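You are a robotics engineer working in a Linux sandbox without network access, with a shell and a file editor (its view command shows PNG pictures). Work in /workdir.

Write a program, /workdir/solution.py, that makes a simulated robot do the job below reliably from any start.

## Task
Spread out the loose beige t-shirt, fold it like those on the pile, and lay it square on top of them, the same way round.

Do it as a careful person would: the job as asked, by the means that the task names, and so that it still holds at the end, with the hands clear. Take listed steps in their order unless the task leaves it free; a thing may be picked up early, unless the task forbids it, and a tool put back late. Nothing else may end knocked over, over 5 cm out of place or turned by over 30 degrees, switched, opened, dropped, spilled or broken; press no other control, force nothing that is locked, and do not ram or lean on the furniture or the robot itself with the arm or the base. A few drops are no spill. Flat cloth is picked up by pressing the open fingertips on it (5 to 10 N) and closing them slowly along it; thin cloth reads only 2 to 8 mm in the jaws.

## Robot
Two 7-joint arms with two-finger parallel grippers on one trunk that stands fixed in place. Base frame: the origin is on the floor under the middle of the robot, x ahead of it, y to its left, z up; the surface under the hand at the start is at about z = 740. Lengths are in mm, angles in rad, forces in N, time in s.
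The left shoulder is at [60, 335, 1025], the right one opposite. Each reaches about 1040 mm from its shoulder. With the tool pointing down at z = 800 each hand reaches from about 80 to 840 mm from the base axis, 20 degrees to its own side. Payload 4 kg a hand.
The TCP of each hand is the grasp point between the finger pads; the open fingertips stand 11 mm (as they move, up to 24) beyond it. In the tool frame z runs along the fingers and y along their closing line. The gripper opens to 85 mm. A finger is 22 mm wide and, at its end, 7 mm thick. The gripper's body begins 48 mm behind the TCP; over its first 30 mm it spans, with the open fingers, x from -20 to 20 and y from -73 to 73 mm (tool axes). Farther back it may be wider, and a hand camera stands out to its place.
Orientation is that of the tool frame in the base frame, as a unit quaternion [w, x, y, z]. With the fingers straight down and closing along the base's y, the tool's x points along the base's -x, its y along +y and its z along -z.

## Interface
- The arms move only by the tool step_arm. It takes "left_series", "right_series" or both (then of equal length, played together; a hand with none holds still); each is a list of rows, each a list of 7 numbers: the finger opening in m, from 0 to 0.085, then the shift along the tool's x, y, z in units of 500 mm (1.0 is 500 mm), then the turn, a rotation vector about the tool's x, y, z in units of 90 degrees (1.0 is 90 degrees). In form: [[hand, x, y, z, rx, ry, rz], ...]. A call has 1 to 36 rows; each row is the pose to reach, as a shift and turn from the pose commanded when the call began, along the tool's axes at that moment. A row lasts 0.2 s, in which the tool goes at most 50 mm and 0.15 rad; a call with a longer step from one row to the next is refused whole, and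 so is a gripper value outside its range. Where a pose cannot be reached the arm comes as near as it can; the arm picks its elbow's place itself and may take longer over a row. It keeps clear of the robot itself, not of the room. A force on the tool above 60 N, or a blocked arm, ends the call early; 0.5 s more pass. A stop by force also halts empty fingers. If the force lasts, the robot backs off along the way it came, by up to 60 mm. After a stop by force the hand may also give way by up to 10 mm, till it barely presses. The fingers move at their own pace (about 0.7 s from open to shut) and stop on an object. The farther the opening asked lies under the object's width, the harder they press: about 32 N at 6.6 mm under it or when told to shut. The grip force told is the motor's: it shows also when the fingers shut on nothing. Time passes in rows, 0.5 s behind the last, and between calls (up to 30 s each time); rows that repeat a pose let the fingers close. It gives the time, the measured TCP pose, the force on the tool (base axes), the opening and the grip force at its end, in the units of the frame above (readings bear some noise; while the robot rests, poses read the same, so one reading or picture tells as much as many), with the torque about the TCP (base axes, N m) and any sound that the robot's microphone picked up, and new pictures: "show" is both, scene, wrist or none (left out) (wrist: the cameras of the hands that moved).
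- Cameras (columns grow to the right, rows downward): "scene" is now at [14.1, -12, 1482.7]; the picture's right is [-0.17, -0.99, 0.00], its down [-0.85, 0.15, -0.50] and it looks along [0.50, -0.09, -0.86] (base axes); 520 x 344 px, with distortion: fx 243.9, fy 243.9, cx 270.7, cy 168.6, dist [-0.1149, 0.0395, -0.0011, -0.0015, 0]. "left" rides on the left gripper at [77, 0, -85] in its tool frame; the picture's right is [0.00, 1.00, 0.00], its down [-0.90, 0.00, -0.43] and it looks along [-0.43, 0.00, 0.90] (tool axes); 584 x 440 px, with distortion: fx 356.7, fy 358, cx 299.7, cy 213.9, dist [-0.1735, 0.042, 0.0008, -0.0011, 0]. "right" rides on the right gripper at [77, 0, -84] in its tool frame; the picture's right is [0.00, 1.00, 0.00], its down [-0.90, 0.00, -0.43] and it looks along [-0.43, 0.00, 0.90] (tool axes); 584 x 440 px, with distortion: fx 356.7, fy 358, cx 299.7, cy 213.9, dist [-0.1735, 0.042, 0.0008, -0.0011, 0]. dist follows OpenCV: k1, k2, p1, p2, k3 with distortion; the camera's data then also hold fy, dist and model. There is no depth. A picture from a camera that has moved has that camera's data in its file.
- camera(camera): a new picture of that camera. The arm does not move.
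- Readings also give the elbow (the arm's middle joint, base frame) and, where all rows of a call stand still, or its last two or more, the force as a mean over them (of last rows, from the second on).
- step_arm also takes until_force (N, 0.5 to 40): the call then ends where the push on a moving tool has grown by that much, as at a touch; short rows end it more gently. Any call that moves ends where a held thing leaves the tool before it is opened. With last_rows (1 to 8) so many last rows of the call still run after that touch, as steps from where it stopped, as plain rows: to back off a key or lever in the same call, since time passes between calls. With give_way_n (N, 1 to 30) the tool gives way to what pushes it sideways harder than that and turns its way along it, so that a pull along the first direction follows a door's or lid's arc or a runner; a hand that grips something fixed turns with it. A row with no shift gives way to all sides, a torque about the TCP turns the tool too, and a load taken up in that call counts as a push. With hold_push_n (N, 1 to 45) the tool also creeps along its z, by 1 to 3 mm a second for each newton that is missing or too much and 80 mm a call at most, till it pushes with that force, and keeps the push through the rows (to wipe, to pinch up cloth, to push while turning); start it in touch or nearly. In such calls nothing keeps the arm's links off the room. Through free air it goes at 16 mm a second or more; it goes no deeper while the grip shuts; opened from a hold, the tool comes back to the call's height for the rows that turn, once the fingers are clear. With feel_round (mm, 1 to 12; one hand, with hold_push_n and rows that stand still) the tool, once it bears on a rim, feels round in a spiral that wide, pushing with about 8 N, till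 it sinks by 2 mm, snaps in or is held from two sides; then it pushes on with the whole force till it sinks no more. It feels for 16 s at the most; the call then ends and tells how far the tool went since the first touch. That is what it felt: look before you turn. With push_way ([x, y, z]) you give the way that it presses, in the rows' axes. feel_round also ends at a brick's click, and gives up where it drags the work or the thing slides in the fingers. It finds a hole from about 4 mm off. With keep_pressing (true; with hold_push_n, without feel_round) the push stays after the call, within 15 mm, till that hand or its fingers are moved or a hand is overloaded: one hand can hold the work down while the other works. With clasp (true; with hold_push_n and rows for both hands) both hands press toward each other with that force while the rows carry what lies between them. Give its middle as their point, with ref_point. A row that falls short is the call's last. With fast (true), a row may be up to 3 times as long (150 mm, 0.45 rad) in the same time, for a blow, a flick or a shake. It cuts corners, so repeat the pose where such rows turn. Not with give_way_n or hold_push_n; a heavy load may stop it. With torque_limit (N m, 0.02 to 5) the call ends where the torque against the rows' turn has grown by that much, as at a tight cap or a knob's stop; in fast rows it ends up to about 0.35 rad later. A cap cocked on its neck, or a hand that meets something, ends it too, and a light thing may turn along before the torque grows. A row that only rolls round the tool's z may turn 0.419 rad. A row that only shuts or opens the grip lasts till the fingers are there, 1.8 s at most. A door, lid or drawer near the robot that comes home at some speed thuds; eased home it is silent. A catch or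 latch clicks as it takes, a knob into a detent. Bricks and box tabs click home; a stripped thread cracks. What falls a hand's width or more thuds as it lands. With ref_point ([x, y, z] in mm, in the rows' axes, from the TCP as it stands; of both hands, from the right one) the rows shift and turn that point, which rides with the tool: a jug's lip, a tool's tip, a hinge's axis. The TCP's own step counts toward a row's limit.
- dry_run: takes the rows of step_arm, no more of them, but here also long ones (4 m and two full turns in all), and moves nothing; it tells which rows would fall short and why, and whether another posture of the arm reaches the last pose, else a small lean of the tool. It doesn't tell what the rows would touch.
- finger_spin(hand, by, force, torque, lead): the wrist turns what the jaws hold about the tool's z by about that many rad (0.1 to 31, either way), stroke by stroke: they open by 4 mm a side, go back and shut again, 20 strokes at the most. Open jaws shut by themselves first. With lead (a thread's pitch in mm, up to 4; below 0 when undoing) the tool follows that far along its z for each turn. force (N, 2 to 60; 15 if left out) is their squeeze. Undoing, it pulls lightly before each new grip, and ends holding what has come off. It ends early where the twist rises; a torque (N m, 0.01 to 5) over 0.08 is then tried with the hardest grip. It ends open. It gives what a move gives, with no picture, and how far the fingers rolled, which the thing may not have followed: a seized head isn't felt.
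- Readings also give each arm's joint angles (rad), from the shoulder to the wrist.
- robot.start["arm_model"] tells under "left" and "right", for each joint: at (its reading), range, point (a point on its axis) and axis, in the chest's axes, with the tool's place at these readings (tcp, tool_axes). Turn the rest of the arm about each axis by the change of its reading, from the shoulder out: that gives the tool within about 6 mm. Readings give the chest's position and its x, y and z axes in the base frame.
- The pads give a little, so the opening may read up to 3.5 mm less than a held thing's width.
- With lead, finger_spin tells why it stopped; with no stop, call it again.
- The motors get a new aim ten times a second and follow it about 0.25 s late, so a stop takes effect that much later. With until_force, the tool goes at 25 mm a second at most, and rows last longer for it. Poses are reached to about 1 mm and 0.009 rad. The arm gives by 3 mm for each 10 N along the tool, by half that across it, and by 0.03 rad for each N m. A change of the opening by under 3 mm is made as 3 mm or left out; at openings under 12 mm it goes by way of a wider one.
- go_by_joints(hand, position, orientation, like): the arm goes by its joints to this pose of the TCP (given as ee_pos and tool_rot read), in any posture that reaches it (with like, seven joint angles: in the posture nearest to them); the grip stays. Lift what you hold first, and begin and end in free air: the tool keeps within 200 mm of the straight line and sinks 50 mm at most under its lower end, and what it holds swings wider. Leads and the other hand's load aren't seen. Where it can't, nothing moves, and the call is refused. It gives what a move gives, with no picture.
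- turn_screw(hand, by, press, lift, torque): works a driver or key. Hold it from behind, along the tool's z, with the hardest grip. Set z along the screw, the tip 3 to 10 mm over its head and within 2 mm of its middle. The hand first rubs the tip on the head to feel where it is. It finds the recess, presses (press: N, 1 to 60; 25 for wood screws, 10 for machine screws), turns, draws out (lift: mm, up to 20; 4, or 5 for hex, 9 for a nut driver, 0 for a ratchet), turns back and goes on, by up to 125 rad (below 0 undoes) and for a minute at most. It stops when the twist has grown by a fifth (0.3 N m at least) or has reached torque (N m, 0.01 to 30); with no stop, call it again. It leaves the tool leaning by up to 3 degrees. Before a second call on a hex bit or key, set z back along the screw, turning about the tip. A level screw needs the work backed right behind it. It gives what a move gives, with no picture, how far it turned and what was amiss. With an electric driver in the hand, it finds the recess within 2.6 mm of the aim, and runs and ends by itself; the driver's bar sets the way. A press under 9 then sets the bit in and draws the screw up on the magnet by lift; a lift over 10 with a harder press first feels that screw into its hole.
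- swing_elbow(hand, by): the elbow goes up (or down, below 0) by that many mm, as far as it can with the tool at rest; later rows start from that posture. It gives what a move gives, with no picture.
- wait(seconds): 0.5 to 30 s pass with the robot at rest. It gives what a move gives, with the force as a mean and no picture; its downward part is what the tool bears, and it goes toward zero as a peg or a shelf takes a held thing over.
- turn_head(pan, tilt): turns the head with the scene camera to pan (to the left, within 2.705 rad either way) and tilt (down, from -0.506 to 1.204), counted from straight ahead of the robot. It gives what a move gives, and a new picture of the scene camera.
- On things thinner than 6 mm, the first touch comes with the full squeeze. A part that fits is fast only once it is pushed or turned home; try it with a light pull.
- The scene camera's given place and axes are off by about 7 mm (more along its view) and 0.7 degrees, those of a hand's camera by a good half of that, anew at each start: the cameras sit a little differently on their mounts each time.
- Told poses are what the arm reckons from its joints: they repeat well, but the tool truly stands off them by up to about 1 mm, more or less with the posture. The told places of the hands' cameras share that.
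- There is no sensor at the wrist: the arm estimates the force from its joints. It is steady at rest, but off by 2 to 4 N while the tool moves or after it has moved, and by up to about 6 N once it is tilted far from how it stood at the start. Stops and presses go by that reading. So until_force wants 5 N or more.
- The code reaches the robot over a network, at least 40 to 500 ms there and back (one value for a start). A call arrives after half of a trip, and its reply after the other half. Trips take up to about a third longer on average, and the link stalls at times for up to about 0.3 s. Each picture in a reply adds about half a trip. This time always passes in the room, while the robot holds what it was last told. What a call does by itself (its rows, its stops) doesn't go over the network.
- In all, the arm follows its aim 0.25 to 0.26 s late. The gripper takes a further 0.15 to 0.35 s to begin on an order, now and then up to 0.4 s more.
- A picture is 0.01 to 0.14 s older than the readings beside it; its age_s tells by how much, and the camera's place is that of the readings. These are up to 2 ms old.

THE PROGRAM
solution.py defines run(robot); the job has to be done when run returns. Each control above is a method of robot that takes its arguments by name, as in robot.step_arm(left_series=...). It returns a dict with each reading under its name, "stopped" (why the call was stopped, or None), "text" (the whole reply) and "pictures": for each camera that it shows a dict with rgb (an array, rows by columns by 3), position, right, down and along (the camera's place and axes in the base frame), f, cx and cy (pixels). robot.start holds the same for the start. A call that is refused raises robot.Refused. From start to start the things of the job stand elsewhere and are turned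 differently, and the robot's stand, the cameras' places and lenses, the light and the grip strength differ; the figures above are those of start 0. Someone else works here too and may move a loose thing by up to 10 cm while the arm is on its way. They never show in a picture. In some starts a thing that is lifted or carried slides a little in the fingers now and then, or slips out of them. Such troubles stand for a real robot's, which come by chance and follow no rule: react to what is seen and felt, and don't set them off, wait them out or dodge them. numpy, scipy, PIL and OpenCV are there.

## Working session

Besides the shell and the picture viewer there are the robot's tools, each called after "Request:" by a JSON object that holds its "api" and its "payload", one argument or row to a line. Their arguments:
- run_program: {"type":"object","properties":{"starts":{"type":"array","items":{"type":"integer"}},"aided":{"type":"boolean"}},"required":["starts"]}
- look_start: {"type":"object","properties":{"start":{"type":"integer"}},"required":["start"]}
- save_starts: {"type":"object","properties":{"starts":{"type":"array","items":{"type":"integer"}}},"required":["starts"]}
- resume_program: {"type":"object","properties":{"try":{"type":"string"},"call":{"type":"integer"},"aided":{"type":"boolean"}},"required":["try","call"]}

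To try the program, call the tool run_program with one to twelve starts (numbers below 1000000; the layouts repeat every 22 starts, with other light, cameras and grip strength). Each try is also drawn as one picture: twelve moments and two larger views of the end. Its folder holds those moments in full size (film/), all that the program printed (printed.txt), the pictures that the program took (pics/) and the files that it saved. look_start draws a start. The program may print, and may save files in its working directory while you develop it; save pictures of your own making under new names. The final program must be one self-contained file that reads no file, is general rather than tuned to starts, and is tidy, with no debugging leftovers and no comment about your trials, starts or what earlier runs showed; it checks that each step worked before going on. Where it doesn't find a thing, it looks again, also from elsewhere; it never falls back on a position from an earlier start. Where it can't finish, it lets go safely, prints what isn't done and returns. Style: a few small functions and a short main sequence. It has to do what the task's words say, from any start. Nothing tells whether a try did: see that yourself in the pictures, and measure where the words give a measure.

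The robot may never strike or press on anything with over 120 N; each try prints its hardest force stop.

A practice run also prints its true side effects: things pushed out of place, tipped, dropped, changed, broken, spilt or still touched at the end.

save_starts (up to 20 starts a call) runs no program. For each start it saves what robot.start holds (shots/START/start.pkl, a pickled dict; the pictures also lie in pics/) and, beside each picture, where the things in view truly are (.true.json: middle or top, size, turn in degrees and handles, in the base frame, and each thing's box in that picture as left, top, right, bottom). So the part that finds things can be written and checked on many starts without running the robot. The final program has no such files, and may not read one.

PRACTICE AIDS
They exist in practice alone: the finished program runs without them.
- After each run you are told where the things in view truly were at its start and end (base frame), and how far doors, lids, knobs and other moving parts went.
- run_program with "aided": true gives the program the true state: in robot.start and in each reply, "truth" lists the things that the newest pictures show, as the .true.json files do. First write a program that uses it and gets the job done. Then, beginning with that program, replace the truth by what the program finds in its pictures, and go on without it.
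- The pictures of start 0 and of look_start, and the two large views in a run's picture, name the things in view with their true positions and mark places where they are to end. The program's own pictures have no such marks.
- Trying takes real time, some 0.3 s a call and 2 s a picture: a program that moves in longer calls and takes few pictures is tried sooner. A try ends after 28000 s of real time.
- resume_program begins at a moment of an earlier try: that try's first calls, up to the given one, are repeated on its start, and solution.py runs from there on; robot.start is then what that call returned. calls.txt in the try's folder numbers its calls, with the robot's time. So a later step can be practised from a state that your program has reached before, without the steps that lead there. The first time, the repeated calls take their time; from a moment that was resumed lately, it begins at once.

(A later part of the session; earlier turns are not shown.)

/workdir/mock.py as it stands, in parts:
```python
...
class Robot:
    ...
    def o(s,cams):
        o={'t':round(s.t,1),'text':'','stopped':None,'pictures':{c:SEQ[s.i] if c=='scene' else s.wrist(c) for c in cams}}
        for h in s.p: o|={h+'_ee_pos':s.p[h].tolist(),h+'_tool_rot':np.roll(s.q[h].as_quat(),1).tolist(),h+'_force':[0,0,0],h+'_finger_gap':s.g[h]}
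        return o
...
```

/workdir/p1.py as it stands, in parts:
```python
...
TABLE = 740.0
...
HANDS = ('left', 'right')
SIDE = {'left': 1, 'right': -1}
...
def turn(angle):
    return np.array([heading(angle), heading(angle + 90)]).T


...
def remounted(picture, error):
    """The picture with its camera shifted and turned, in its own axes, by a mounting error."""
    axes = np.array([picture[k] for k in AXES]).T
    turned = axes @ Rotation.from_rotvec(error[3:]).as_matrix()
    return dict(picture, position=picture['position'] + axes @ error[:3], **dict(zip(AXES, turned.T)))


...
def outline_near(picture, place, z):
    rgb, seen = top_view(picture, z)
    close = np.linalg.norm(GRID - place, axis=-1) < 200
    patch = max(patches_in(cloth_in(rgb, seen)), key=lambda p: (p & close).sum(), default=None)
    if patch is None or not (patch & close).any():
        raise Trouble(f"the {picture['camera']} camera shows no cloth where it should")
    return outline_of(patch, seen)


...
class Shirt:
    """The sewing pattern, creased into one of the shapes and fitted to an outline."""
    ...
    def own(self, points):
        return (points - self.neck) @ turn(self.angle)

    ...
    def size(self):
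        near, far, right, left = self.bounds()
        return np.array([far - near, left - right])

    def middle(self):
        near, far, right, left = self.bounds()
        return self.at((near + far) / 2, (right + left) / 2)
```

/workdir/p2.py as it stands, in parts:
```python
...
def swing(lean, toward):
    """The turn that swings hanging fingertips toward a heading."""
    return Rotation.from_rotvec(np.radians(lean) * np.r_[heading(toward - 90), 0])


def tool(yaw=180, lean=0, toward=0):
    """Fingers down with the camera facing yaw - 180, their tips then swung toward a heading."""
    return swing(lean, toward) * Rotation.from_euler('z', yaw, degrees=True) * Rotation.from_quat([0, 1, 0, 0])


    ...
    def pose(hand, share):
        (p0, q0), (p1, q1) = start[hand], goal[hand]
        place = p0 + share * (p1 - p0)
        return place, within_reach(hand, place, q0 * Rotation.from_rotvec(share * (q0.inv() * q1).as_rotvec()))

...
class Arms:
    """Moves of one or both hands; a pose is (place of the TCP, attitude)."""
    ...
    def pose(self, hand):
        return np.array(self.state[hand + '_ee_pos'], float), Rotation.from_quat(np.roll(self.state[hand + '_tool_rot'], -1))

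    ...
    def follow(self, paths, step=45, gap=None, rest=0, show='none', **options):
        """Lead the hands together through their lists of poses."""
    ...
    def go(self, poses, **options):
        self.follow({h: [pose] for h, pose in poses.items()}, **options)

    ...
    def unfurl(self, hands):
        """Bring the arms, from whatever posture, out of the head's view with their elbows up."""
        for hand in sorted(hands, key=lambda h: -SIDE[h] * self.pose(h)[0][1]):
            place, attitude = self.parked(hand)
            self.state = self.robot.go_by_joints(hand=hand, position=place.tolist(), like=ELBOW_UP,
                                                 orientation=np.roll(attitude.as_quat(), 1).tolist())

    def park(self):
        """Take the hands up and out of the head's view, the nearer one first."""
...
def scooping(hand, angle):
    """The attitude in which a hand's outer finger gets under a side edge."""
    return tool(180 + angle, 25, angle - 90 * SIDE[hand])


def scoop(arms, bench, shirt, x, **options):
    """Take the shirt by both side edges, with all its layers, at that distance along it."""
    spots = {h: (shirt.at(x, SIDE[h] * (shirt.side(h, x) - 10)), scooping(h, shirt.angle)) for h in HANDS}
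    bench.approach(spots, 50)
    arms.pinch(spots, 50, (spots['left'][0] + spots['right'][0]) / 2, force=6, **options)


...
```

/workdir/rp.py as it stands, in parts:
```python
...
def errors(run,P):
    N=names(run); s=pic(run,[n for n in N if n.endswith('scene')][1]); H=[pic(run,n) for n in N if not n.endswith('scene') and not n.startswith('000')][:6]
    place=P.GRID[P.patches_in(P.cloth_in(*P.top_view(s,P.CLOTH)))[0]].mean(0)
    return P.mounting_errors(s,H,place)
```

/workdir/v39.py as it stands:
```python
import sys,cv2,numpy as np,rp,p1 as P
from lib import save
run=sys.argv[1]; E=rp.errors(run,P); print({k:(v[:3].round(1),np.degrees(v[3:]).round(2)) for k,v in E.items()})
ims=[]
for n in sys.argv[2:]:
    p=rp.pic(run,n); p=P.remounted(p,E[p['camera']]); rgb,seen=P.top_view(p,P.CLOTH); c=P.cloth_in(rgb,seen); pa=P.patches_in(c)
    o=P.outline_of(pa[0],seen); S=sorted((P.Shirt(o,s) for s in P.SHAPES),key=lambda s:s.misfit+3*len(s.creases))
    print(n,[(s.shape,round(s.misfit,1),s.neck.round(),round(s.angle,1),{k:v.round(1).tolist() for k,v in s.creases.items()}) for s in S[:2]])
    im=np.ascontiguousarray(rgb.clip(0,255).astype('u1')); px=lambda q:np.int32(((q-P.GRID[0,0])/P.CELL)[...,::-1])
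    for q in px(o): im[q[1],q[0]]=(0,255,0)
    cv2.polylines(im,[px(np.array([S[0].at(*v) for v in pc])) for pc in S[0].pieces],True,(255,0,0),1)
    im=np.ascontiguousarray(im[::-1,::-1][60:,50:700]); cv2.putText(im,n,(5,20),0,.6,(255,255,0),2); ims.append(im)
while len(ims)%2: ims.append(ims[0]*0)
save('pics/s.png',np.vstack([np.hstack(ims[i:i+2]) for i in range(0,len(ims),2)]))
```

View /workdir/pics/s.png

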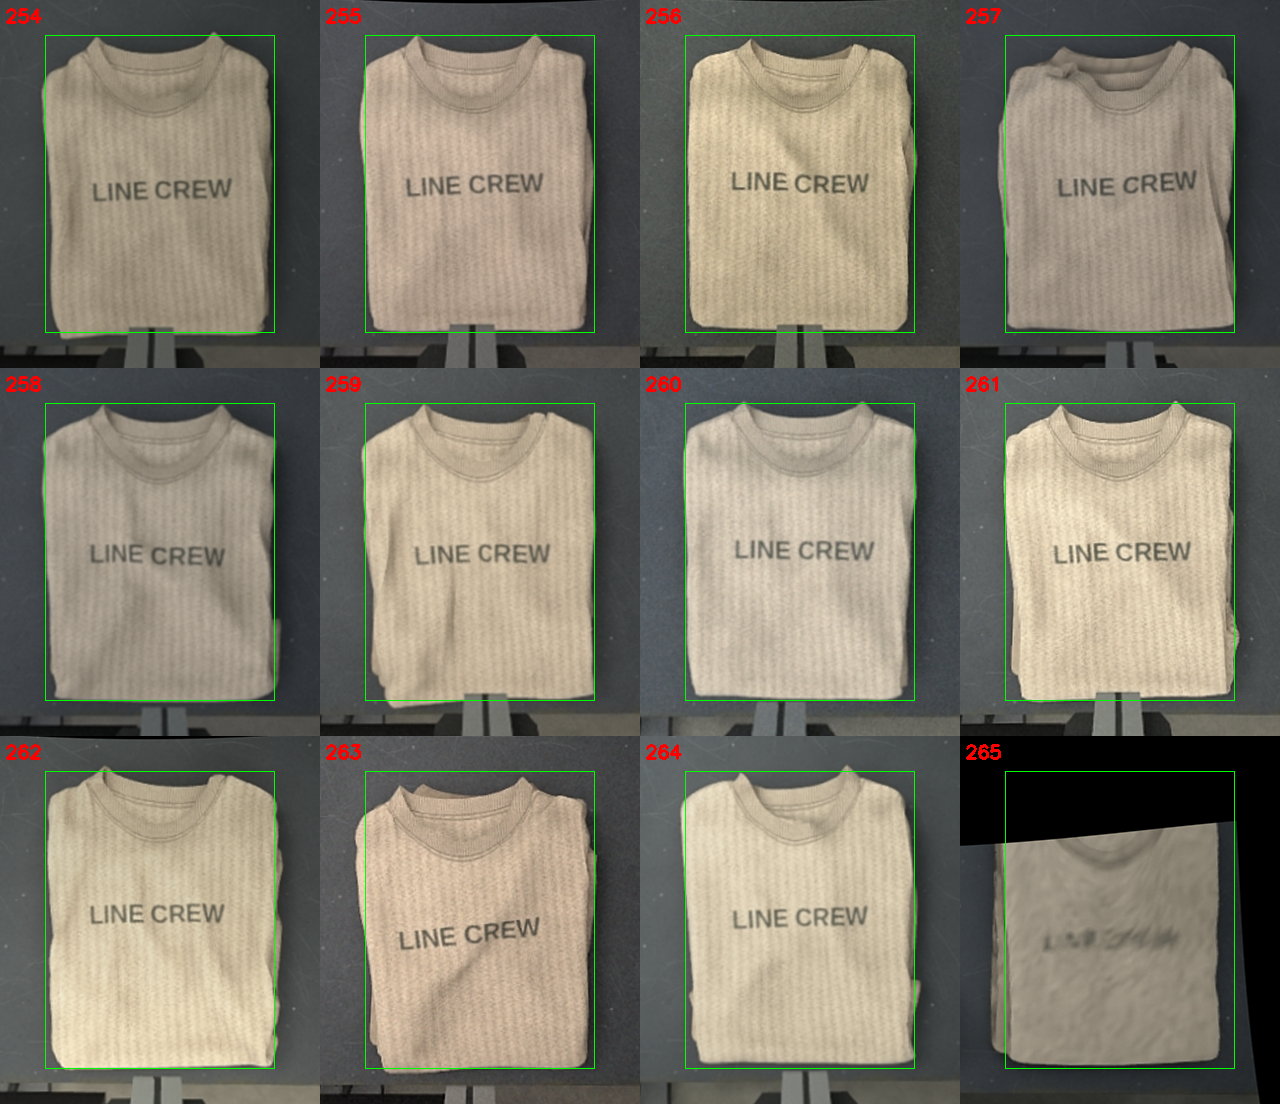

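View /workdir/runs/051_start265/film.png

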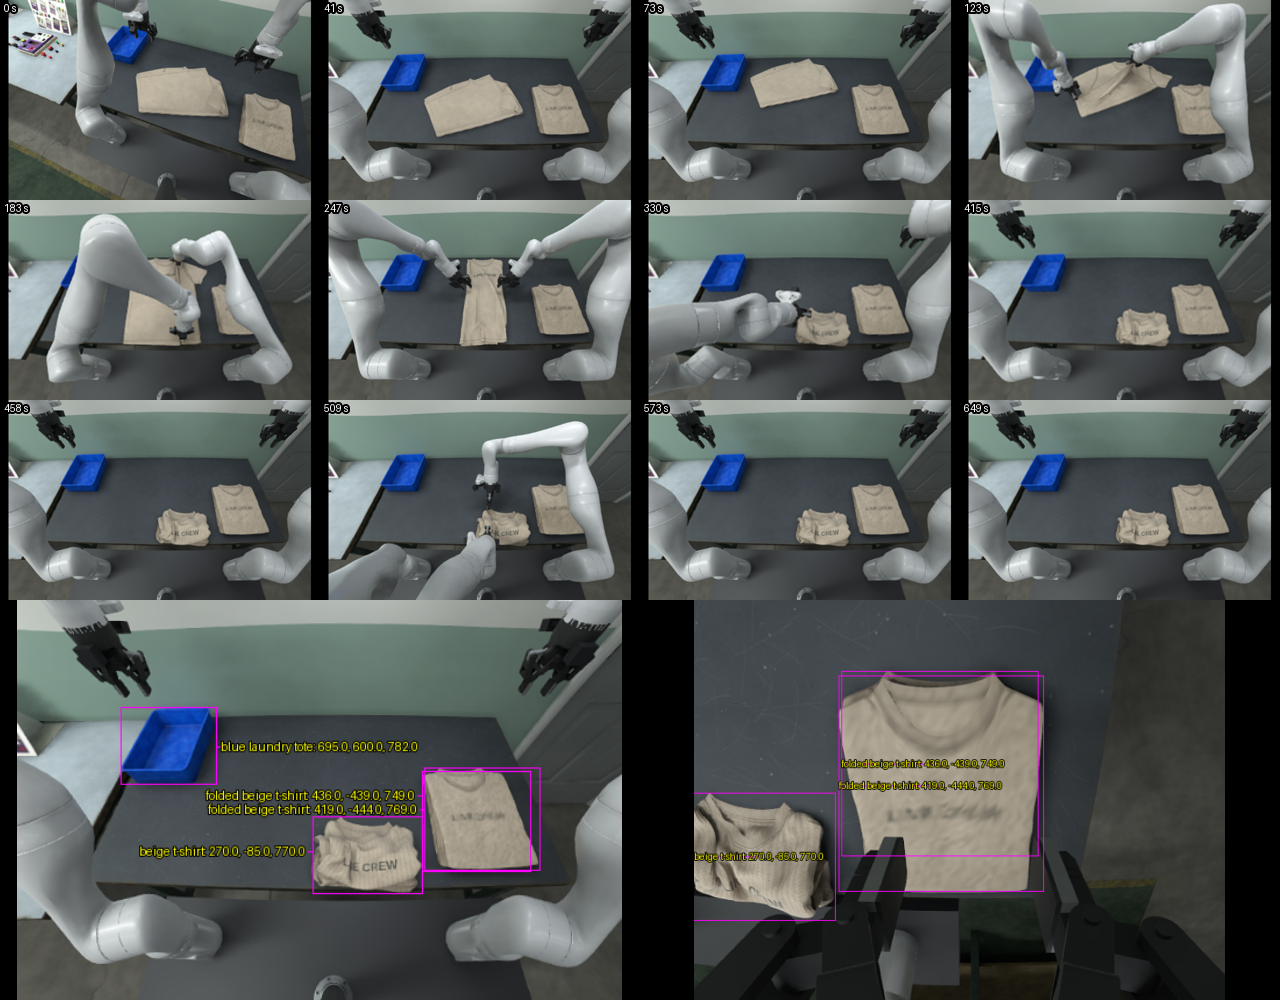

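```bash
cd /workdir && sed -n 100,150p runs/051_start265/calls.txt | paste - - - - -; ls runs/051_start265/pics/*.png | xargs -n1 basename | tr '\n' ' '; echo; sed -n 10,100p runs/051_start264/calls.txt | paste - - - - -; ls runs/051_start264/pics/*.png | xargs -n1 basename | tr '\n' ' '; grep -l "fell short\|blocked\|passed its limit" runs/0[34]*/printed.txt runs/05*/printed.txt; grep -h "lay_on_pile" runs/046_start221/log.txt | cut -c1-230
```

```text
100 251.6 s step_arm	101 257.9 s step_arm	102 263.6 s step_arm	103 270.8 s step_arm	104 272.5 s step_arm
105 274.9 s step_arm	106 278.3 s step_arm	107 279.5 s go_by_joints	108 282.9 s step_arm	109 284.2 s go_by_joints
110 285.4 s turn_head	111 287.8 s step_arm	112 291.1 s step_arm	113 295.1 s step_arm	114 297.1 s step_arm
115 299.2 s step_arm	116 300.5 s step_arm	117 304.8 s step_arm	118 307.0 s step_arm	119 313.2 s step_arm
120 320.1 s step_arm	121 323.7 s step_arm	122 325.2 s step_arm	123 326.3 s step_arm	124 330.3 s step_arm
125 334.0 s go_by_joints	126 337.5 s step_arm	127 341.8 s go_by_joints	128 343.0 s turn_head	129 345.3 s step_arm
130 348.2 s step_arm	131 354.9 s step_arm	132 356.2 s step_arm	133 358.4 s step_arm	134 359.7 s step_arm
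135 364.0 s step_arm	136 371.5 s go_by_joints	137 375.6 s step_arm	138 379.4 s go_by_joints	139 380.6 s turn_head
140 383.6 s step_arm	141 387.1 s step_arm	142 393.8 s step_arm	143 394.9 s step_arm	144 397.0 s step_arm
145 398.1 s step_arm	146 402.6 s step_arm	147 410.1 s go_by_joints	148 414.6 s step_arm	149 418.4 s go_by_joints
150 419.6 s turn_head				
000_left.png 000_right.png 000_scene.png 005_scene.png 006_left.png 006_right.png 007_left.png 007_right.png 009_left.png 009_right.png 016_scene.png 017_scene.png 018_right.png 019_right.png 023_scene.png 024_scene.png 035_scene.png 036_scene.png 047_scene.png 048_scene.png 056_left.png 073_scene.png 074_scene.png 084_scene.png 086_scene.png 101_scene.png 103_scene.png 117_scene.png 118_scene.png 133_scene.png 134_right.png 135_right.png 136_scene.png 153_scene.png 154_right.png 155_right.png 156_scene.png 165_scene.png 166_right.png 167_right.png 168_scene.png 177_scene.png 178_right.png 179_right.png 180_scene.png 189_scene.png 190_right.png 191_right.png 192_scene.png 202_scene.png 203_right.png 204_right.png 205_scene.png 213_scene.png 214_right.png 215_right.png 216_scene.png 224_scene.png 225_right.png 226_right.png 227_scene.png 235_scene.png 236_right.png 237_right.png 238_scene.png 
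10 37.1 s go_by_joints	11 37.3 s camera	12 39.5 s turn_head	13 41.7 s step_arm	14 43.6 s step_arm
15 46.0 s step_arm	16 47.1 s go_by_joints	17 48.4 s turn_head	18 52.1 s step_arm	19 54.3 s step_arm
20 56.5 s step_arm	21 58.0 s step_arm	22 61.8 s step_arm	23 63.0 s go_by_joints	24 66.3 s step_arm
25 67.6 s go_by_joints	26 68.8 s turn_head	27 72.9 s step_arm	28 74.8 s step_arm	29 77.0 s step_arm
30 79.9 s step_arm	31 81.2 s step_arm	32 85.1 s step_arm	33 86.1 s go_by_joints	34 89.0 s step_arm
35 90.1 s go_by_joints	36 91.3 s turn_head	37 94.5 s step_arm	38 96.5 s step_arm	39 97.9 s step_arm
40 103.6 s step_arm	41 106.4 s step_arm	42 108.0 s step_arm	43 110.3 s step_arm	44 113.1 s step_arm
45 114.8 s go_by_joints	46 116.0 s turn_head	47 120.8 s step_arm	48 122.8 s step_arm	49 124.9 s step_arm
50 130.7 s step_arm	51 133.4 s step_arm	52 134.8 s step_arm	53 135.9 s step_arm	54 137.7 s step_arm
55 139.2 s step_arm	56 141.0 s step_arm	57 143.2 s step_arm	58 145.7 s step_arm	59 147.7 s step_arm
60 148.7 s step_arm	61 149.8 s step_arm	62 151.5 s step_arm	63 153.7 s step_arm	64 157.3 s step_arm
65 163.0 s step_arm	66 164.8 s step_arm	67 166.1 s step_arm	68 169.9 s step_arm	69 171.7 s step_arm
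70 173.0 s go_by_joints	71 174.7 s step_arm	72 176.3 s go_by_joints	73 177.6 s turn_head	74 182.6 s step_arm
75 185.3 s step_arm	76 187.5 s step_arm	77 189.4 s step_arm	78 190.6 s step_arm	79 195.1 s step_arm
80 196.9 s go_by_joints	81 200.0 s step_arm	82 201.2 s go_by_joints	83 202.4 s turn_head	84 207.1 s step_arm
85 211.7 s step_arm	86 214.4 s step_arm	87 216.6 s step_arm	88 219.7 s step_arm	89 225.5 s step_arm
90 231.9 s step_arm	91 234.4 s step_arm	92 235.6 s step_arm	93 240.1 s step_arm	94 241.2 s go_by_joints
95 244.8 s step_arm	96 245.8 s go_by_joints	97 247.0 s turn_head	98 252.5 s step_arm	99 256.7 s step_arm
100 259.4 s step_arm				
000_left.png 000_right.png 000_scene.png 005_scene.png 006_left.png 006_right.png 007_left.png 007_right.png 009_left.png 009_right.png 016_scene.png 017_scene.png 018_right.png 019_right.png 023_scene.png 024_scene.png 034_scene.png 035_scene.png 046_scene.png 047_scene.png 058_scene.png 059_scene.png 067_left.png 091_scene.png 092_scene.png 102_scene.png 104_scene.png 118_scene.png 120_scene.png 134_scene.png 135_scene.png 149_scene.png 150_right.png 151_right.png 152_scene.png 169_right.png 176_right.png 203_right.png 205_right.png runs/035_start184/printed.txt
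runs/051_start264/printed.txt
runs/051_start265/printed.txt
[110] lay_on_pile.from_above t=275.1 real=3 l:[560, 480, 1121] F[3, -1, 0] g30.2 J[-0.3, -0.0, 0.0, 0.3] r:[362, -444, 1268] F[-1, 0, 0] g0.0 J[-0.4, 0.0, -0.1, 0.4] 
[111] lay_on_pile.from_above t=278.7 real=4 l:[560, 480, 1120] F[2, -2, 0] g30.2 J[-0.3, -0.0, 0.0, 0.3] r:[368, 4, 1261] F[-1, 0, 0] g0.0 J[0.5, -0.8, 0.6, -1.1] 
[112] lay_on_pile.scoop.approach.hover t=281.8 real=4 l:[498, 150, 813] F[1, 1, -1] g50.4 J[-0.1, -0.3, -0.5, 0.2] r:[509, -128, 814] F[-2, 3, 1] g50.0 J[-0.3, -0.8, 0.3, -0.4] 
[113] lay_on_pile.scoop.pinch.press.hover t=284.4 real=15 l:[499, 150, 780] F[2, 0, 0] g50.4 J[-0.1, -0.3, -0.5, 0.3] r:[510, -126, 779] F[-3, 2, 1] g50.0 J[-0.3, -0.8, 0.3, -0.4] 
[114] lay_on_pile.scoop.pinch.press.grip t=286.4 real=24 l:[499, 146, 771] F[2, 4, 6] g50.8 J[-0.1, -0.3, -0.5, 0.2] r:[509, -122, 771] F[-5, -2, 7] g50.4 J[-0.3, -0.7, 0.3, -0.4] 
[115] lay_on_pile.scoop.pinch.shift t=287.7 real=15 l:[499, 124, 772] F[4, 1, -1] g50.4 J[-0.0, -0.3, -0.5, 0.2] r:[508, -100, 772] F[-3, 0, 0] g50.0 J[-0.2, -0.7, 0.3, -0.4] 
[116] lay_on_pile.scoop.pinch.grip t=290.5 real=41 l:[500, 123, 769] F[2, 3, 5] g26.6 J[-0.0, -0.3, -0.5, 0.2] r:[508, -100, 769] F[-3, 0, 7] g26.6 J[-0.2, -0.7, 0.3, -0.4] 
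[117] lay_on_pile.scoop.pinch.grip t=292.4 real=37 l:[500, 118, 769] F[2, -2, 7] g7.9 J[-0.0, -0.3, -0.5, 0.2] r:[510, -97, 770] F[-3, 0, 7] g6.5 J[-0.2, -0.7, 0.3, -0.4] 
[118] lay_on_pile.scoop.pinch.release.grip t=295.3 real=63 l:[500, 118, 769] F[2, -2, 7] g7.9 J[-0.0, -0.3, -0.5, 0.2] r:[510, -96, 773] F[-1, 1, -2] g49.7 J[-0.2, -0.7, 0.3, -0.4] 
[119] lay_on_pile.scoop.pinch.release.shift t=296.3 real=21 l:[500, 118, 769] F[2, -2, 8] g7.9 J[-0.0, -0.3, -0.5, 0.2] r:[508, -97, 811] F[-2, 0, -1] g50.0 J[-0.3, -0.8, 0.3, -0.4] 
[120] lay_on_pile.scoop.pinch.hover t=297.2 real=17 l:[500, 118, 769] F[3, -1, 8] g7.9 J[-0.0, -0.3, -0.5, 0.2] r:[489, -118, 815] F[-1, 1, 0] g49.7 J[-0.3, -0.8, 0.3, -0.4] 
[121] lay_on_pile.scoop.pinch.press.hover t=298.8 real=30 l:[500, 118, 769] F[3, -1, 8] g7.9 J[-0.0, -0.3, -0.5, 0.2] r:[490, -118, 780] F[-2, 1, 1] g50.0 J[-0.3, -0.7, 0.3, -0.4] 
[122] lay_on_pile.scoop.pinch.press.grip t=300.9 real=36 l:[500, 118, 769] F[3, 0, 8] g7.9 J[-0.0, -0.3, -0.5, 0.2] r:[490, -120, 770] F[-4, -1, 7] g50.4 J[-0.3, -0.7, 0.3, -0.4] 
[123] lay_on_pile.scoop.pinch.shift t=302.1 real=22 l:[500, 118, 769] F[3, 0, 8] g7.9 J[-0.0, -0.3, -0.5, 0.2] r:[490, -100, 771] F[-4, -6, 9] g50.4 J[-0.2, -0.7, 0.3, -0.4] 
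[124] lay_on_pile.scoop.pinch.grip t=304.8 real=52 l:[500, 118, 769] F[3, 0, 8] g7.9 J[-0.0, -0.3, -0.5, 0.2] r:[490, -98, 769] F[-2, -2, 8] g27.7 J[-0.2, -0.7, 0.3, -0.4] 
[125] lay_on_pile.scoop.pinch.grip t=306.8 real=56 l:[500, 118, 769] F[3, 0, 9] g7.9 J[-0.0, -0.3, -0.5, 0.2] r:[490, -95, 767] F[-2, 1, 8] g6.5 J[-0.2, -0.7, 0.3, -0.4] 
[126] lay_on_pile.scoop.pinch.release.grip t=309.1 real=60 l:[500, 118, 769] F[3, 0, 9] g7.9 J[-0.0, -0.3, -0.5, 0.2] r:[489, -94, 769] F[-4, 4, 2] g50.4 J[-0.2, -0.7, 0.3, -0.4] 
[127] lay_on_pile.scoop.pinch.release.shift t=310.1 real=22 l:[500, 118, 769] F[3, 0, 8] g7.9 J[-0.0, -0.3, -0.5, 0.2] r:[489, -96, 808] F[-4, 1, -1] g50.4 J[-0.2, -0.7, 0.2, -0.4] 
[128] lay_on_pile.scoop.pinch.hover t=310.9 real=17 l:[500, 118, 769] F[3, 0, 8] g7.9 J[-0.0, -0.3, -0.5, 0.2] r:[468, -109, 815] F[-2, 1, -1] g50.4 J[-0.3, -0.8, 0.2, -0.4] 
[129] lay_on_pile.scoop.pinch.press.hover t=312.6 real=30 l:[500, 118, 769] F[3, -1, 8] g7.9 J[-0.0, -0.3, -0.5, 0.2] r:[469, -109, 780] F[-4, 1, 0] g50.4 J[-0.3, -0.7, 0.3, -0.4] 
[130] lay_on_pile.scoop.pinch.press.grip t=314.6 real=39 l:[500, 118, 769] F[3, -1, 8] g7.9 J[-0.0, -0.3, -0.5, 0.2] r:[469, -112, 769] F[-4, -3, 9] g51.1 J[-0.2, -0.7, 0.3, -0.4] 
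[131] lay_on_pile.scoop.pinch.shift t=315.9 real=23 l:[500, 118, 769] F[3, -1, 8] g7.9 J[-0.0, -0.3, -0.5, 0.2] r:[470, -92, 770] F[-2, -10, 12] g51.5 J[-0.2, -0.7, 0.2, -0.4] 
[132] lay_on_pile.scoop.pinch.grip t=318.7 real=55 l:[500, 118, 769] F[3, -1, 8] g7.9 J[-0.0, -0.3, -0.5, 0.2] r:[470, -90, 769] F[-2, -4, 8] g26.6 J[-0.2, -0.7, 0.2, -0.4] 
[133] lay_on_pile.scoop.pinch.grip t=320.4 real=35 l:[500, 118, 769] F[2, -1, 9] g7.9 J[-0.0, -0.3, -0.5, 0.2] r:[468, -86, 768] F[-4, 1, 9] g7.9 J[-0.2, -0.7, 0.2, -0.4] 
[134] lay_on_pile.carry t=325.8 real=114 l:[324, 119, 1119] F[2, 1, 0] g7.6 J[-0.5, -0.5, -0.9, 0.4] r:[321, -99, 1078] F[-4, 2, -2] g7.6 J[-2.0, -2.8, 0.5, -1.0] 
[135] lay_on_pile.carry t=337.0 real=195 l:[481, -329, 819] F[3, 1, 1] g7.6 J[0.9, -0.3, 0.8, -1.5] r:[447, -545, 817] F[-4, 1, 2] g7.6 J[-1.5, -1.9, 1.3, -0.2] 
[136] lay_on_pile.comb_out.grip t=338.5 real=12 l:[482, -328, 817] F[3, 0, 0] g30.2 J[0.9, -0.3, 0.8, -1.5] r:[447, -545, 817] F[-2, 2, -1] g29.9 J[-1.5, -1.9, 1.3, -0.2] 
[137] lay_on_pile.comb_out.shift t=340.8 real=13 l:[480, -268, 877] F[3, 2, 1] g30.2 J[0.8, -0.4, 0.8, -1.5] r:[448, -605, 878] F[-1, 2, -1] g29.9 J[-1.5, -2.0, 1.2, -0.0] 
```

```bash
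cd /workdir && cat runs/035_start184/printed.txt; python - <<'EOF'
import pickle,glob,re,numpy as np,rp,p1 as P
s=pickle.load(open(sorted(glob.glob('shots/*/start.pkl'))[0],'rb'))
m=s['arm_model']['right']; 
for j in (m['joints'] if 'joints' in m else m): print(j if not isinstance(j,str) else (j,m[j]))
for r in sorted(glob.glob('runs/04[36]_start*')):
    L=[l for l in open(r+'/log.txt') if 'lay_on_pile.carry' in l or 'lay_on_pile.scoop.approach' in l]
    print(r[-3:],' || '.join(' '.join(re.findall(r'[lr]:\[.*?\]|J\[.*?\]',l)).replace(',','') for l in L[:2]),'||',' '.join(re.findall(r'J\[.*?\]',L[-1])).replace(',',''),[l.split('] ')[-1].strip()[:80] for l in L if 'short' in l or 'reach' in l])
r='runs/051_start265'; E=rp.errors(r,P); T=P.remounted(rp.pic(r,'135_right'),E['right']); sh=P.Shirt(P.outline_near(T,T['position'][:2],752),'folded'); print(sh.middle(),sh.size(),sh.angle,sh.creases)
EOF
grep -h "slide" runs/046_start220/log.txt | cut -c1-200; python v39.py runs/051_start264 023_scene 024_scene 034_scene 035_scene
```

```text
turn_down_hem: stopped in row 5 (right hand): the force on the tool passed its limit at 60 N (the readings are from after the stop); the commanded pose is now the measured one; looking again
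('at', [-0.72082, 0.67335, -1.46817, 1.59541, 0.67195, 1.48685, 2.35637])
('range', [[-3.05433, 3.05433], [-2.19911, 2.19911], [-3.05433, 3.05433], [0.03491, 2.53073], [-3.05433, 3.05433], [-2.04204, 2.04204], [-3.05433, 3.05433]])
('point', [[60.0, -330.0, -128.4], [56.5, -334.0, 0.0], [150.8, -425.4, 164.5], [246.1, -508.2, 332.9], [389.7, -357.7, 319.5], [464.3, -282.9, 310.7], [464.2, -282.7, 143.2]])
('axis', [[0.0, 0.0, 1.0], [0.66, 0.7513, 0.0], [-0.4685, 0.4116, -0.7817], [-0.5166, 0.5902, 0.6203], [-0.7049, -0.7044, 0.0832], [-0.7068, 0.7074, 0.0], [-0.0005, -0.0005, 1.0]])
('slides', [False, False, False, False, False, False, False])
('tcp', [464.3, -282.6, 1.2])
('tool_axes', [[-1.0, 0.0001, -0.0005], [0.0001, 1.0, 0.0005], [0.0005, 0.0005, -1.0]])
198 l:[551 119 815] J[-0.0 -0.3 -0.4 0.1] r:[540 -159 815] J[-0.3 -0.7 0.1 -0.2] || l:[374 97 1112] J[-0.6 -0.7 -0.9 0.5] r:[366 -130 1115] J[-2.0 -2.7 0.4 -0.8] || J[1.0 -0.2 0.5 -1.3] J[-1.4 -1.7 1.1 0.4] []
199 l:[490 164 814] J[-0.1 -0.3 -0.5 0.3] r:[496 -106 815] J[-0.3 -0.8 0.4 -0.5] || l:[315 136 1112] J[-0.6 -0.4 -0.9 0.6] r:[321 -87 1112] J[-1.8 -2.8 0.5 -1.1] || J[0.8 -0.4 0.9 -1.6] J[-1.4 -1.9 1.3 -0.1] []
204 l:[501 132 815] J[-0.1 -0.3 -0.4 0.2] r:[480 -145 816] J[-0.4 -0.8 0.3 -0.5] || l:[324 116 1114] J[-2.3 -3.0 0.0 -0.4] r:[307 -109 1114] J[-1.9 -2.9 0.6 -1.2] || J[0.8 -1.0 1.5 -1.7] J[-1.5 -1.8 1.2 0.1] []
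205 l:[483 119 816] J[-0.0 -0.3 -0.4 0.2] r:[484 -155 815] J[-0.4 -0.8 0.3 -0.4] || l:[312 93 1112] J[-0.5 -0.6 -0.9 0.4] r:[312 -130 1114] J[-1.9 -2.8 0.5 -1.0] || J[1.0 -0.3 0.7 -1.4] J[-1.5 -1.8 1.2 0.0] []
206 l:[496 139 813] J[-0.1 -0.3 -0.4 0.2] r:[496 -130 814] J[-0.4 -0.8 0.4 -0.5] || l:[319 114 1120] J[-2.3 -3.0 0.1 -0.6] r:[317 -105 1119] J[-1.8 -2.8 0.6 -1.2] || J[-2.1 -3.0 -0.1 -0.9] J[-1.5 -1.8 1.3 0.0] []
207 l:[486 164 815] J[-0.1 -0.3 -0.5 0.3] r:[486 -110 815] J[-0.3 -0.8 0.3 -0.5] || l:[314 136 1112] J[-0.7 -0.4 -1.0 0.7] r:[312 -84 1115] J[-1.8 -2.9 0.6 -1.2] || J[0.7 -0.6 1.2 -1.8] J[-1.4 -1.9 1.4 -0.3] []
208 l:[502 135 816] J[-0.1 -0.3 -0.4 0.2] r:[495 -129 814] J[-0.4 -0.8 0.4 -0.6] || l:[324 111 1118] J[-2.3 -3.0 0.1 -0.6] r:[317 -103 1119] J[-1.8 -2.8 0.6 -1.2] || J[0.8 -1.0 1.4 -1.6] J[-1.5 -1.9 1.3 0.0] []
209 l:[547 107 816] J[0.0 -0.3 -0.4 0.1] r:[546 -162 814] J[-0.3 -0.7 0.1 -0.2] || l:[371 79 1110] J[-0.2 -0.6 -0.6 0.1] r:[371 -141 1114] J[-2.0 -2.7 0.3 -0.6] || J[1.0 -0.2 0.5 -1.3] J[-1.4 -1.6 1.0 0.4] []
210 l:[507 130 814] J[-0.0 -0.3 -0.4 0.2] r:[501 -143 815] J[-0.4 -0.8 0.3 -0.4] || l:[330 108 1114] J[-0.5 -0.5 -0.9 0.5] r:[324 -116 1115] J[-1.9 -2.8 0.5 -1.1] || J[1.0 -0.3 0.7 -1.4] J[-1.5 -1.8 1.3 0.0] []
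211 l:[501 128 814] J[-0.0 -0.3 -0.4 0.2] r:[494 -150 816] J[-0.4 -0.8 0.3 -0.5] || l:[324 102 1109] J[-2.3 -3.0 0.2 -0.7] r:[322 -122 1111] J[-1.9 -2.8 0.6 -1.1] || J[-2.0 -2.8 -0.2 -0.9] J[-1.5 -1.8 1.2 0.2] []
212 l:[496 114 815] J[-0.0 -0.3 -0.4 0.1] r:[502 -160 816] J[-0.4 -0.8 0.3 -0.4] || l:[320 83 1112] J[-0.2 -0.6 -0.7 0.1] r:[326 -142 1113] J[-2.0 -2.8 0.4 -0.8] || J[1.0 -0.3 0.5 -1.3] J[-1.5 -1.8 1.2 0.2] []
213 l:[498 176 814] J[-0.1 -0.3 -0.4 0.3] r:[502 -104 816] J[-0.3 -0.8 0.3 -0.5] || l:[321 150 1117] J[-0.8 -0.4 -1.0 0.7] r:[322 -78 1118] J[-1.8 -2.8 0.6 -1.2] || J[0.7 -0.6 1.3 -1.8] J[-1.4 -1.9 1.4 -0.3] []
214 l:[500 126 815] J[-0.0 -0.3 -0.4 0.2] r:[493 -143 815] J[-0.4 -0.8 0.3 -0.5] || l:[326 107 1111] J[-2.3 -3.0 0.1 -0.5] r:[319 -116 1114] J[-1.9 -2.9 0.6 -1.1] || J[0.8 -1.0 1.5 -1.7] J[-1.5 -1.9 1.3 0.0] []
215 l:[498 138 814] J[-0.1 -0.3 -0.4 0.2] r:[499 -135 814] J[-0.4 -0.8 0.4 -0.5] || l:[320 113 1120] J[-2.3 -3.0 0.1 -0.6] r:[319 -115 1122] J[-1.9 -2.8 0.5 -1.1] || J[-2.1 -3.0 -0.1 -0.9] J[-1.5 -1.8 1.2 0.0] []
216 l:[563 110 817] J[0.0 -0.3 -0.4 0.1] r:[564 -154 813] J[-0.3 -0.7 0.1 -0.2] || l:[382 78 1120] J[0.0 -0.5 -0.4 -0.1] r:[386 -136 1123] J[-2.0 -2.6 0.3 -0.6] || J[1.0 -0.2 0.6 -1.3] J[-1.4 -1.6 1.0 0.4] []
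217 l:[491 133 815] J[-0.1 -0.3 -0.4 0.2] r:[485 -140 815] J[-0.4 -0.8 0.3 -0.5] || l:[316 112 1115] J[-2.4 -3.0 0.1 -0.6] r:[313 -112 1115] J[-1.9 -2.8 0.6 -1.1] || J[0.8 -1.0 1.5 -1.7] J[-1.5 -1.8 1.3 0.0] []
218 l:[486 114 816] J[-0.0 -0.3 -0.4 0.2] r:[486 -152 815] J[-0.4 -0.8 0.3 -0.5] || l:[316 92 1112] J[-0.4 -0.6 -0.9 0.4] r:[315 -125 1113] J[-1.9 -2.8 0.6 -1.1] || J[1.1 -0.3 0.6 -1.3] J[-1.5 -1.8 1.2 0.2] []
219 l:[506 121 815] J[-0.0 -0.3 -0.4 0.2] r:[500 -150 815] J[-0.4 -0.8 0.3 -0.4] || l:[327 95 1118] J[-0.5 -0.6 -0.9 0.4] r:[324 -126 1120] J[-1.9 -2.8 0.5 -1.0] || J[1.0 -0.3 0.6 -1.4] J[-1.5 -1.8 1.2 0.1] []
220 l:[569 124 815] J[-0.0 -0.3 -0.4 0.1] r:[557 -144 814] J[-0.3 -0.7 0.1 -0.3] || l:[386 106 1124] J[-0.7 -0.7 -0.9 0.6] r:[378 -113 1122] J[-1.9 -2.7 0.4 -0.9] || J[1.0 -0.2 0.6 -1.3] J[-1.4 -1.7 1.1 0.4] []
221 l:[498 150 813] J[-0.1 -0.3 -0.5 0.2] r:[509 -128 814] J[-0.3 -0.8 0.3 -0.4] || l:[324 119 1119] J[-0.5 -0.5 -0.9 0.4] r:[321 -99 1078] J[-2.0 -2.8 0.5 -1.0] || J[0.9 -0.3 0.8 -1.5] J[-1.5 -1.9 1.3 -0.2] []
222 l:[489 123 816] J[-0.0 -0.3 -0.4 0.2] r:[491 -147 815] J[-0.4 -0.8 0.3 -0.4] || l:[315 98 1116] J[-2.1 -3.0 0.4 -0.9] r:[314 -120 1116] J[-1.9 -2.8 0.5 -1.1] || J[0.8 -1.0 1.5 -1.7] J[-1.5 -1.8 1.2 0.0] []
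223 l:[556 134 816] J[-0.0 -0.3 -0.4 0.2] r:[552 -132 815] J[-0.3 -0.7 0.1 -0.3] || l:[380 110 1109] J[-0.7 -0.7 -1.0 0.6] r:[375 -106 1111] J[-1.9 -2.7 0.4 -0.8] || J[0.9 -0.3 0.6 -1.2] J[-1.4 -1.7 1.2 0.1] []
229 l:[487 159 814] J[-0.1 -0.3 -0.5 0.3] r:[491 -104 814] J[-0.3 -0.8 0.3 -0.5] || l:[310 128 1116] J[-0.6 -0.4 -0.9 0.5] r:[317 -85 1118] J[-1.8 -2.8 0.6 -1.1] || J[0.7 -0.6 1.2 -1.8] J[-1.4 -1.9 1.4 -0.3] []
[399.3361082   56.99029165] [365.09855865 279.10461894] -7.601857865144667 {'left': array([ 90.04126471, 131.88500314]), 'right': array([-90.07715453, 147.2196158 ]), 'end': array([180.00018143, 344.09855865])}
[17] slide.approach.hover t=52.4 real=3 l:[595, 103, 816] F[0, 2, -2] g40.0 J[0.9, 0.5, 0.2, -0.8] r:[598, -233, 816] F[2, 2, 3] g40.0 J[0.4, 0.3, 0.0, -0.3] 
[18] slide.press.hover t=54.5 real=9 l:[598, 102, 770] F[0, 1, -1] g40.0 J[0.9, 0.5, 0.2, -0.8] r:[598, -233, 770] F[2, 1, 2] g40.0 J[0.4, 0.3, -0.0, -0.3] 
[19] slide.press.grip t=56.7 real=23 l:[598, 100, 766] F[1, 0, 6] g40.7 J[0.9, 0.5, 0.1, -0.8] r:[598, -233, 768] F[1, 1, 5] g40.0 J[0.4, 0.3, -0.0, -0.3] 
[20] slide.shift t=59.7 real=37 l:[808, 87, 765] F[-4, 1, 7] g41.1 J[0.5, 0.2, 0.2, -0.6] r:[814, -244, 768] F[-5, 0, 5] g40.3 J[0.2, 0.1, 0.1, -0.2] 
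[21] slide.shift t=61.0 real=13 l:[809, 89, 828] F[0, 1, -3] g40.0 J[0.5, 0.2, 0.2, -0.6] r:[815, -245, 833] F[1, 2, 0] g40.0 J[0.2, 0.1, 0.1, -0.2] 
[58] slide.approach.hover t=152.2 real=4 l:[772, 55, 814] F[0, 1, -3] g40.0 J[0.6, 0.3, 0.2, -0.6] r:[775, -278, 815] F[1, 0, 1] g40.3 J[0.1, 0.1, -0.0, -0.1] 
[59] slide.press.hover t=154.2 real=7 l:[774, 56, 770] F[0, 2, -2] g40.0 J[0.6, 0.3, 0.1, -0.7] r:[776, -280, 772] F[0, 0, 0] g40.3 J[0.1, 0.1, -0.0, -0.1] 
[60] slide.press.grip t=156.3 real=22 l:[775, 56, 765] F[-2, 3, 5] g40.3 J[0.6, 0.3, 0.1, -0.7] r:[776, -279, 767] F[-1, -1, 4] g40.7 J[0.1, 0.1, -0.0, -0.1] 
[61] slide.shift t=158.3 real=24 l:[860, 86, 765] F[-3, 0, 4] g40.3 J[0.4, 0.2, 0.1, -0.5] r:[864, -247, 767] F[-2, 1, 4] g40.7 J[0.2, 0.1, -0.1, -0.1] 
[62] slide.shift t=159.5 real=10 l:[860, 90, 828] F[2, 2, -2] g40.0 J[0.4, 0.2, 0.1, -0.5] r:[864, -245, 835] F[2, 0, 1] g40.3 J[0.2, 0.1, -0.0, -0.1] 
{'scene': (array([7.2, 9.1, 6.4]), array([ 0.72, -0.56,  0.8 ])), 'left': (array([0.2, 1.5, 3.3]), array([ 0.12, -0.16, -0.07])), 'right': (array([-0.6, -0.2, -2.9]), array([-0.04, -0.32,  0.36]))}
023_scene [('heaped', np.float64(3.9), array([655., -83.]), np.float64(-0.5), {'hem': [193.4, 334.7], 'sleeve': [-70.5, 172.4]}), ('hem up', np.float64(16.2), array([648., -53.]), np.float64(2.7), {'hem': [190.2, 333.3]})]
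024_scene [('heaped', np.float64(7.3), array([654., -84.]), np.float64(-0.4), {'hem': [193.5, 333.3], 'sleeve': [-66.9, 154.1]}), ('hem up', np.float64(17.2), array([645., -51.]), np.float64(3.1), {'hem': [190.0, 331.2]})]
034_scene [('heaped', np.float64(4.8), array([703., -67.]), np.float64(2.7), {'hem': [191.2, 328.0], 'sleeve': [-74.5, 200.3]}), ('hem up', np.float64(15.9), array([702., -52.]), np.float64(4.0), {'hem': [189.8, 330.6]})]
035_scene [('heaped', np.float64(8.2), array([698., -70.]), np.float64(2.6), {'hem': [191.7, 321.5], 'sleeve': [-74.1, 196.4]}), ('hem up', np.float64(16.8), array([697., -52.]), np.float64(4.2), {'hem': [189.8, 327.0]})]
```

View /workdir/pics/s.png

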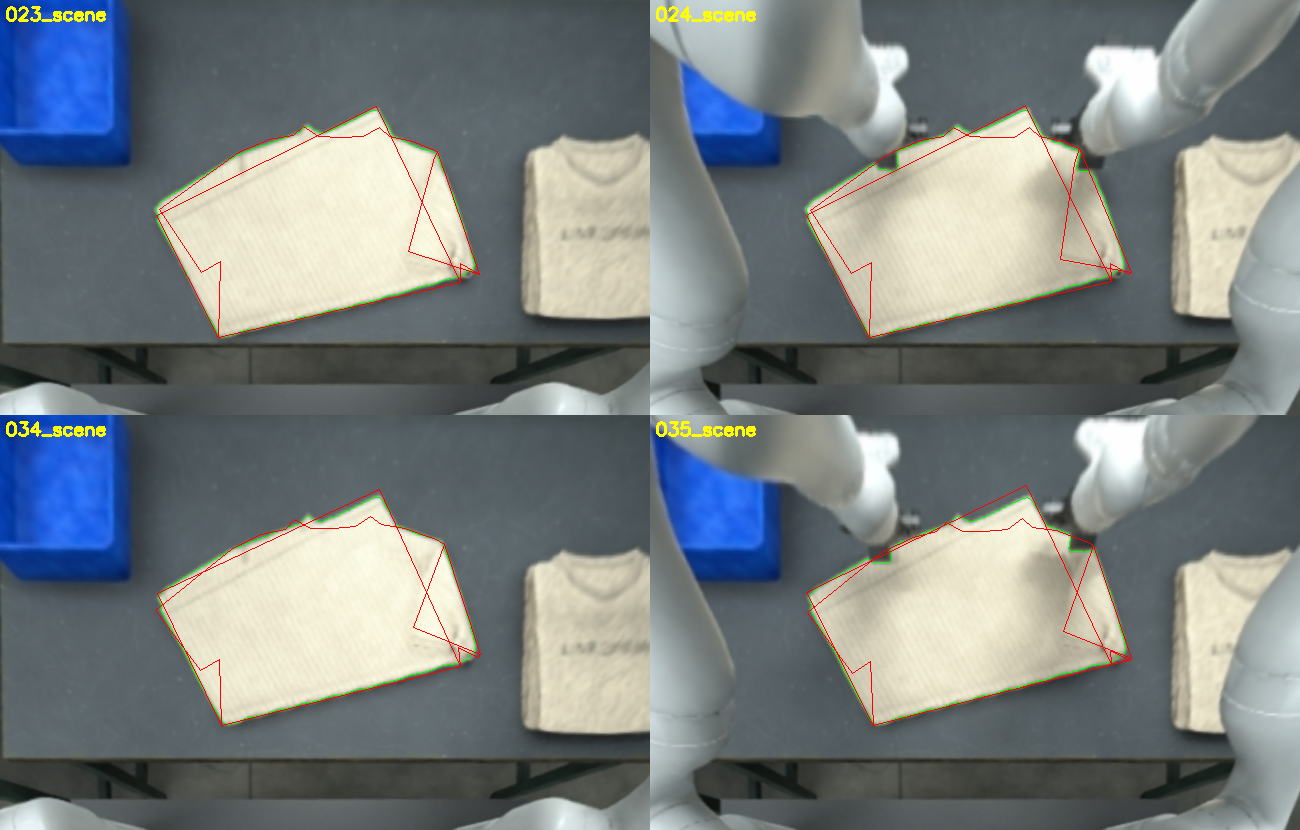

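```bash
cd /workdir && cat > x7.py <<'EOF'

# ---- experiment: the carry in free air
import time as _tm
class Box:
    def __init__(s,m,a): s.m=np.array(m,float); s.angle=a
    def middle(s): return s.m
TOP=766
def variant(name,hang,S,Pl):
    L=[(S,15,TABLE+70,10),(S,.6*hang,TABLE+20+.85*hang,30),(S,.7*hang,TOP+100+hang,38)]
    T=[(Pl,hang-4,TOP+100+hang,38),(Pl,hang-4,TOP+17+hang,38),(Pl,.5*hang+14,TOP+20+.7*hang,38)]
    if name in 'BC': L[2]=(S,.25*hang,TOP+100+hang,38)
    if name=='C': T=[(Box((S.m+Pl.m)/2,0),.25*hang,TOP+100+hang,38)]+T
    if name=='D': L[1]=(S,.35*hang,TABLE+20+.75*hang,30); L[2]=(S,0,TOP+100+hang,38)
    return L,T
def run(robot):
    arms=Arms(robot); log=open('log.txt','w'); p=np.array([t for t in robot.start['truth'] if 'own_corners' in t][0]['neck'][:2])
    cfg=eval(open('/workdir/cfg.txt').read()); key=min(cfg,key=lambda k:np.linalg.norm(p-k)); name,seed,count=cfg[key]
    rng=np.random.default_rng(seed); J=lambda:' '.join(str(np.round(arms.state[h+'_joint angles'],1).tolist()).replace(',','') for h in HANDS)
    for i in range(count):
        pile=[(419,-444),(419,-394),(419,-494),(419,-544),(469,-594),(469,-494)][rng.integers(6)]
        m=(pile[0]+rng.uniform(-30,25),pile[1]+rng.uniform(445,535)); a=rng.uniform(-10,10); x=rng.uniform(60,95)
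        if i==0 and seed==0: pile,m,a,x=(419,-444),(399,57),-7.6,98
        S,Pl=Box(m,a),Box(np.add(pile,2),.6); hang=x+183; own={h:np.array([x,122*SIDE[h]]) for h in HANDS}
        def path(st): return {h:[([*(o.middle()+turn(o.angle)@(own[h]-[b,0])),z],swing(t,o.angle)*scooping(h,o.angle)) for o,b,z,t in st] for h in HANDS}
        out=f'{name} {seed} {i} pile {pile} shirt {np.round(m).astype(int).tolist()} {a:.0f} hang {hang:.0f}'
        try:
            arms.go({'right':([*(S.m-[62,0]),TABLE+519],tool(180,15))},gap=0)
            arms.follow(path([(S,0,TABLE+75,0)]))
            for st in variant(name,hang,S,Pl):
                t0=arms.state['t']; P=path(st); res='ok'
                try: arms.follow(P,step=28)
                except Trouble as e: res='FAIL '+str(e)
                err=[round(np.linalg.norm(arms.pose(h)[0]-P[h][-1][0])) for h in HANDS]
                out+=f" | {res} {err} dt {arms.state['t']-t0:.1f} {J()}"
                extra=[l for l in arms.state['text'].split('\n') if ':' not in l[:22] or 'short' in l or 'row' in l]
                if res!='ok' or any('row' in l for l in extra): out+=f" at {[np.round(arms.pose(h)[0]).tolist() for h in HANDS]} {extra}"
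                if res!='ok': break
            print(out,file=log,flush=True)
            arms.park()
        except (Trouble,robot.Refused) as e: print(out,'OUTER',e,file=log,flush=True); arms.unfurl(HANDS)
_r=run
def run(robot):
    a=Arms(robot); a.unfurl(HANDS); robot.start.update({k:v for k,v in a.state.items() if k!='truth'}); _r(robot)
EOF
python - <<'EOF'
necks={242:(656,-93),243:(643,45),244:(658,11),245:(691,-23),246:(701,-38),247:(612,13),249:(670,-5),250:(626,-42),251:(650,114),253:(655,-145),255:(699,-63),257:(674,134)}
cfg={v:('ABCD'[i%4],i//4,10) for i,v in enumerate(necks.values())}
open('cfg.txt','w').write(repr(cfg)); print(list(necks))
EOF
cat p1.py p2.py x7.py > solution.py; cd /tmp/m; sed -e "s/return o$/o['truth']=[{'own_corners':0,'neck':[656,-93,0]}]; o['left_joint angles']=o['right_joint angles']=[0]*7; return o/" /workdir/mock.py > /workdir/mock3.py; cd /workdir; python mock3.py; head -3 /tmp/m/log.txt | cut -c1-250
```

```text
[242, 243, 244, 245, 246, 247, 249, 250, 251, 253, 255, 257]
A 0 0 pile (419, -444) shirt [399, 57] -8 hang 281 | ok [0, 0] dt 4.0 [0 0 0 0 0 0 0] [0 0 0 0 0 0 0] | ok [0, 0] dt 6.2 [0 0 0 0 0 0 0] [0 0 0 0 0 0 0]
A 0 1 pile (419, -544) shirt [439, -44] 5 hang 262 | ok [0, 0] dt 3.8 [0 0 0 0 0 0 0] [0 0 0 0 0 0 0] | ok [0, 0] dt 5.8 [0 0 0 0 0 0 0] [0 0 0 0 0 0 0]
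A 0 2 pile (419, -544) shirt [434, -99] 7 hang 244 | ok [0, 0] dt 3.8 [0 0 0 0 0 0 0] [0 0 0 0 0 0 0] | ok [0, 0] dt 5.4 [0 0 0 0 0 0 0] [0 0 0 0 0 0 0]
```

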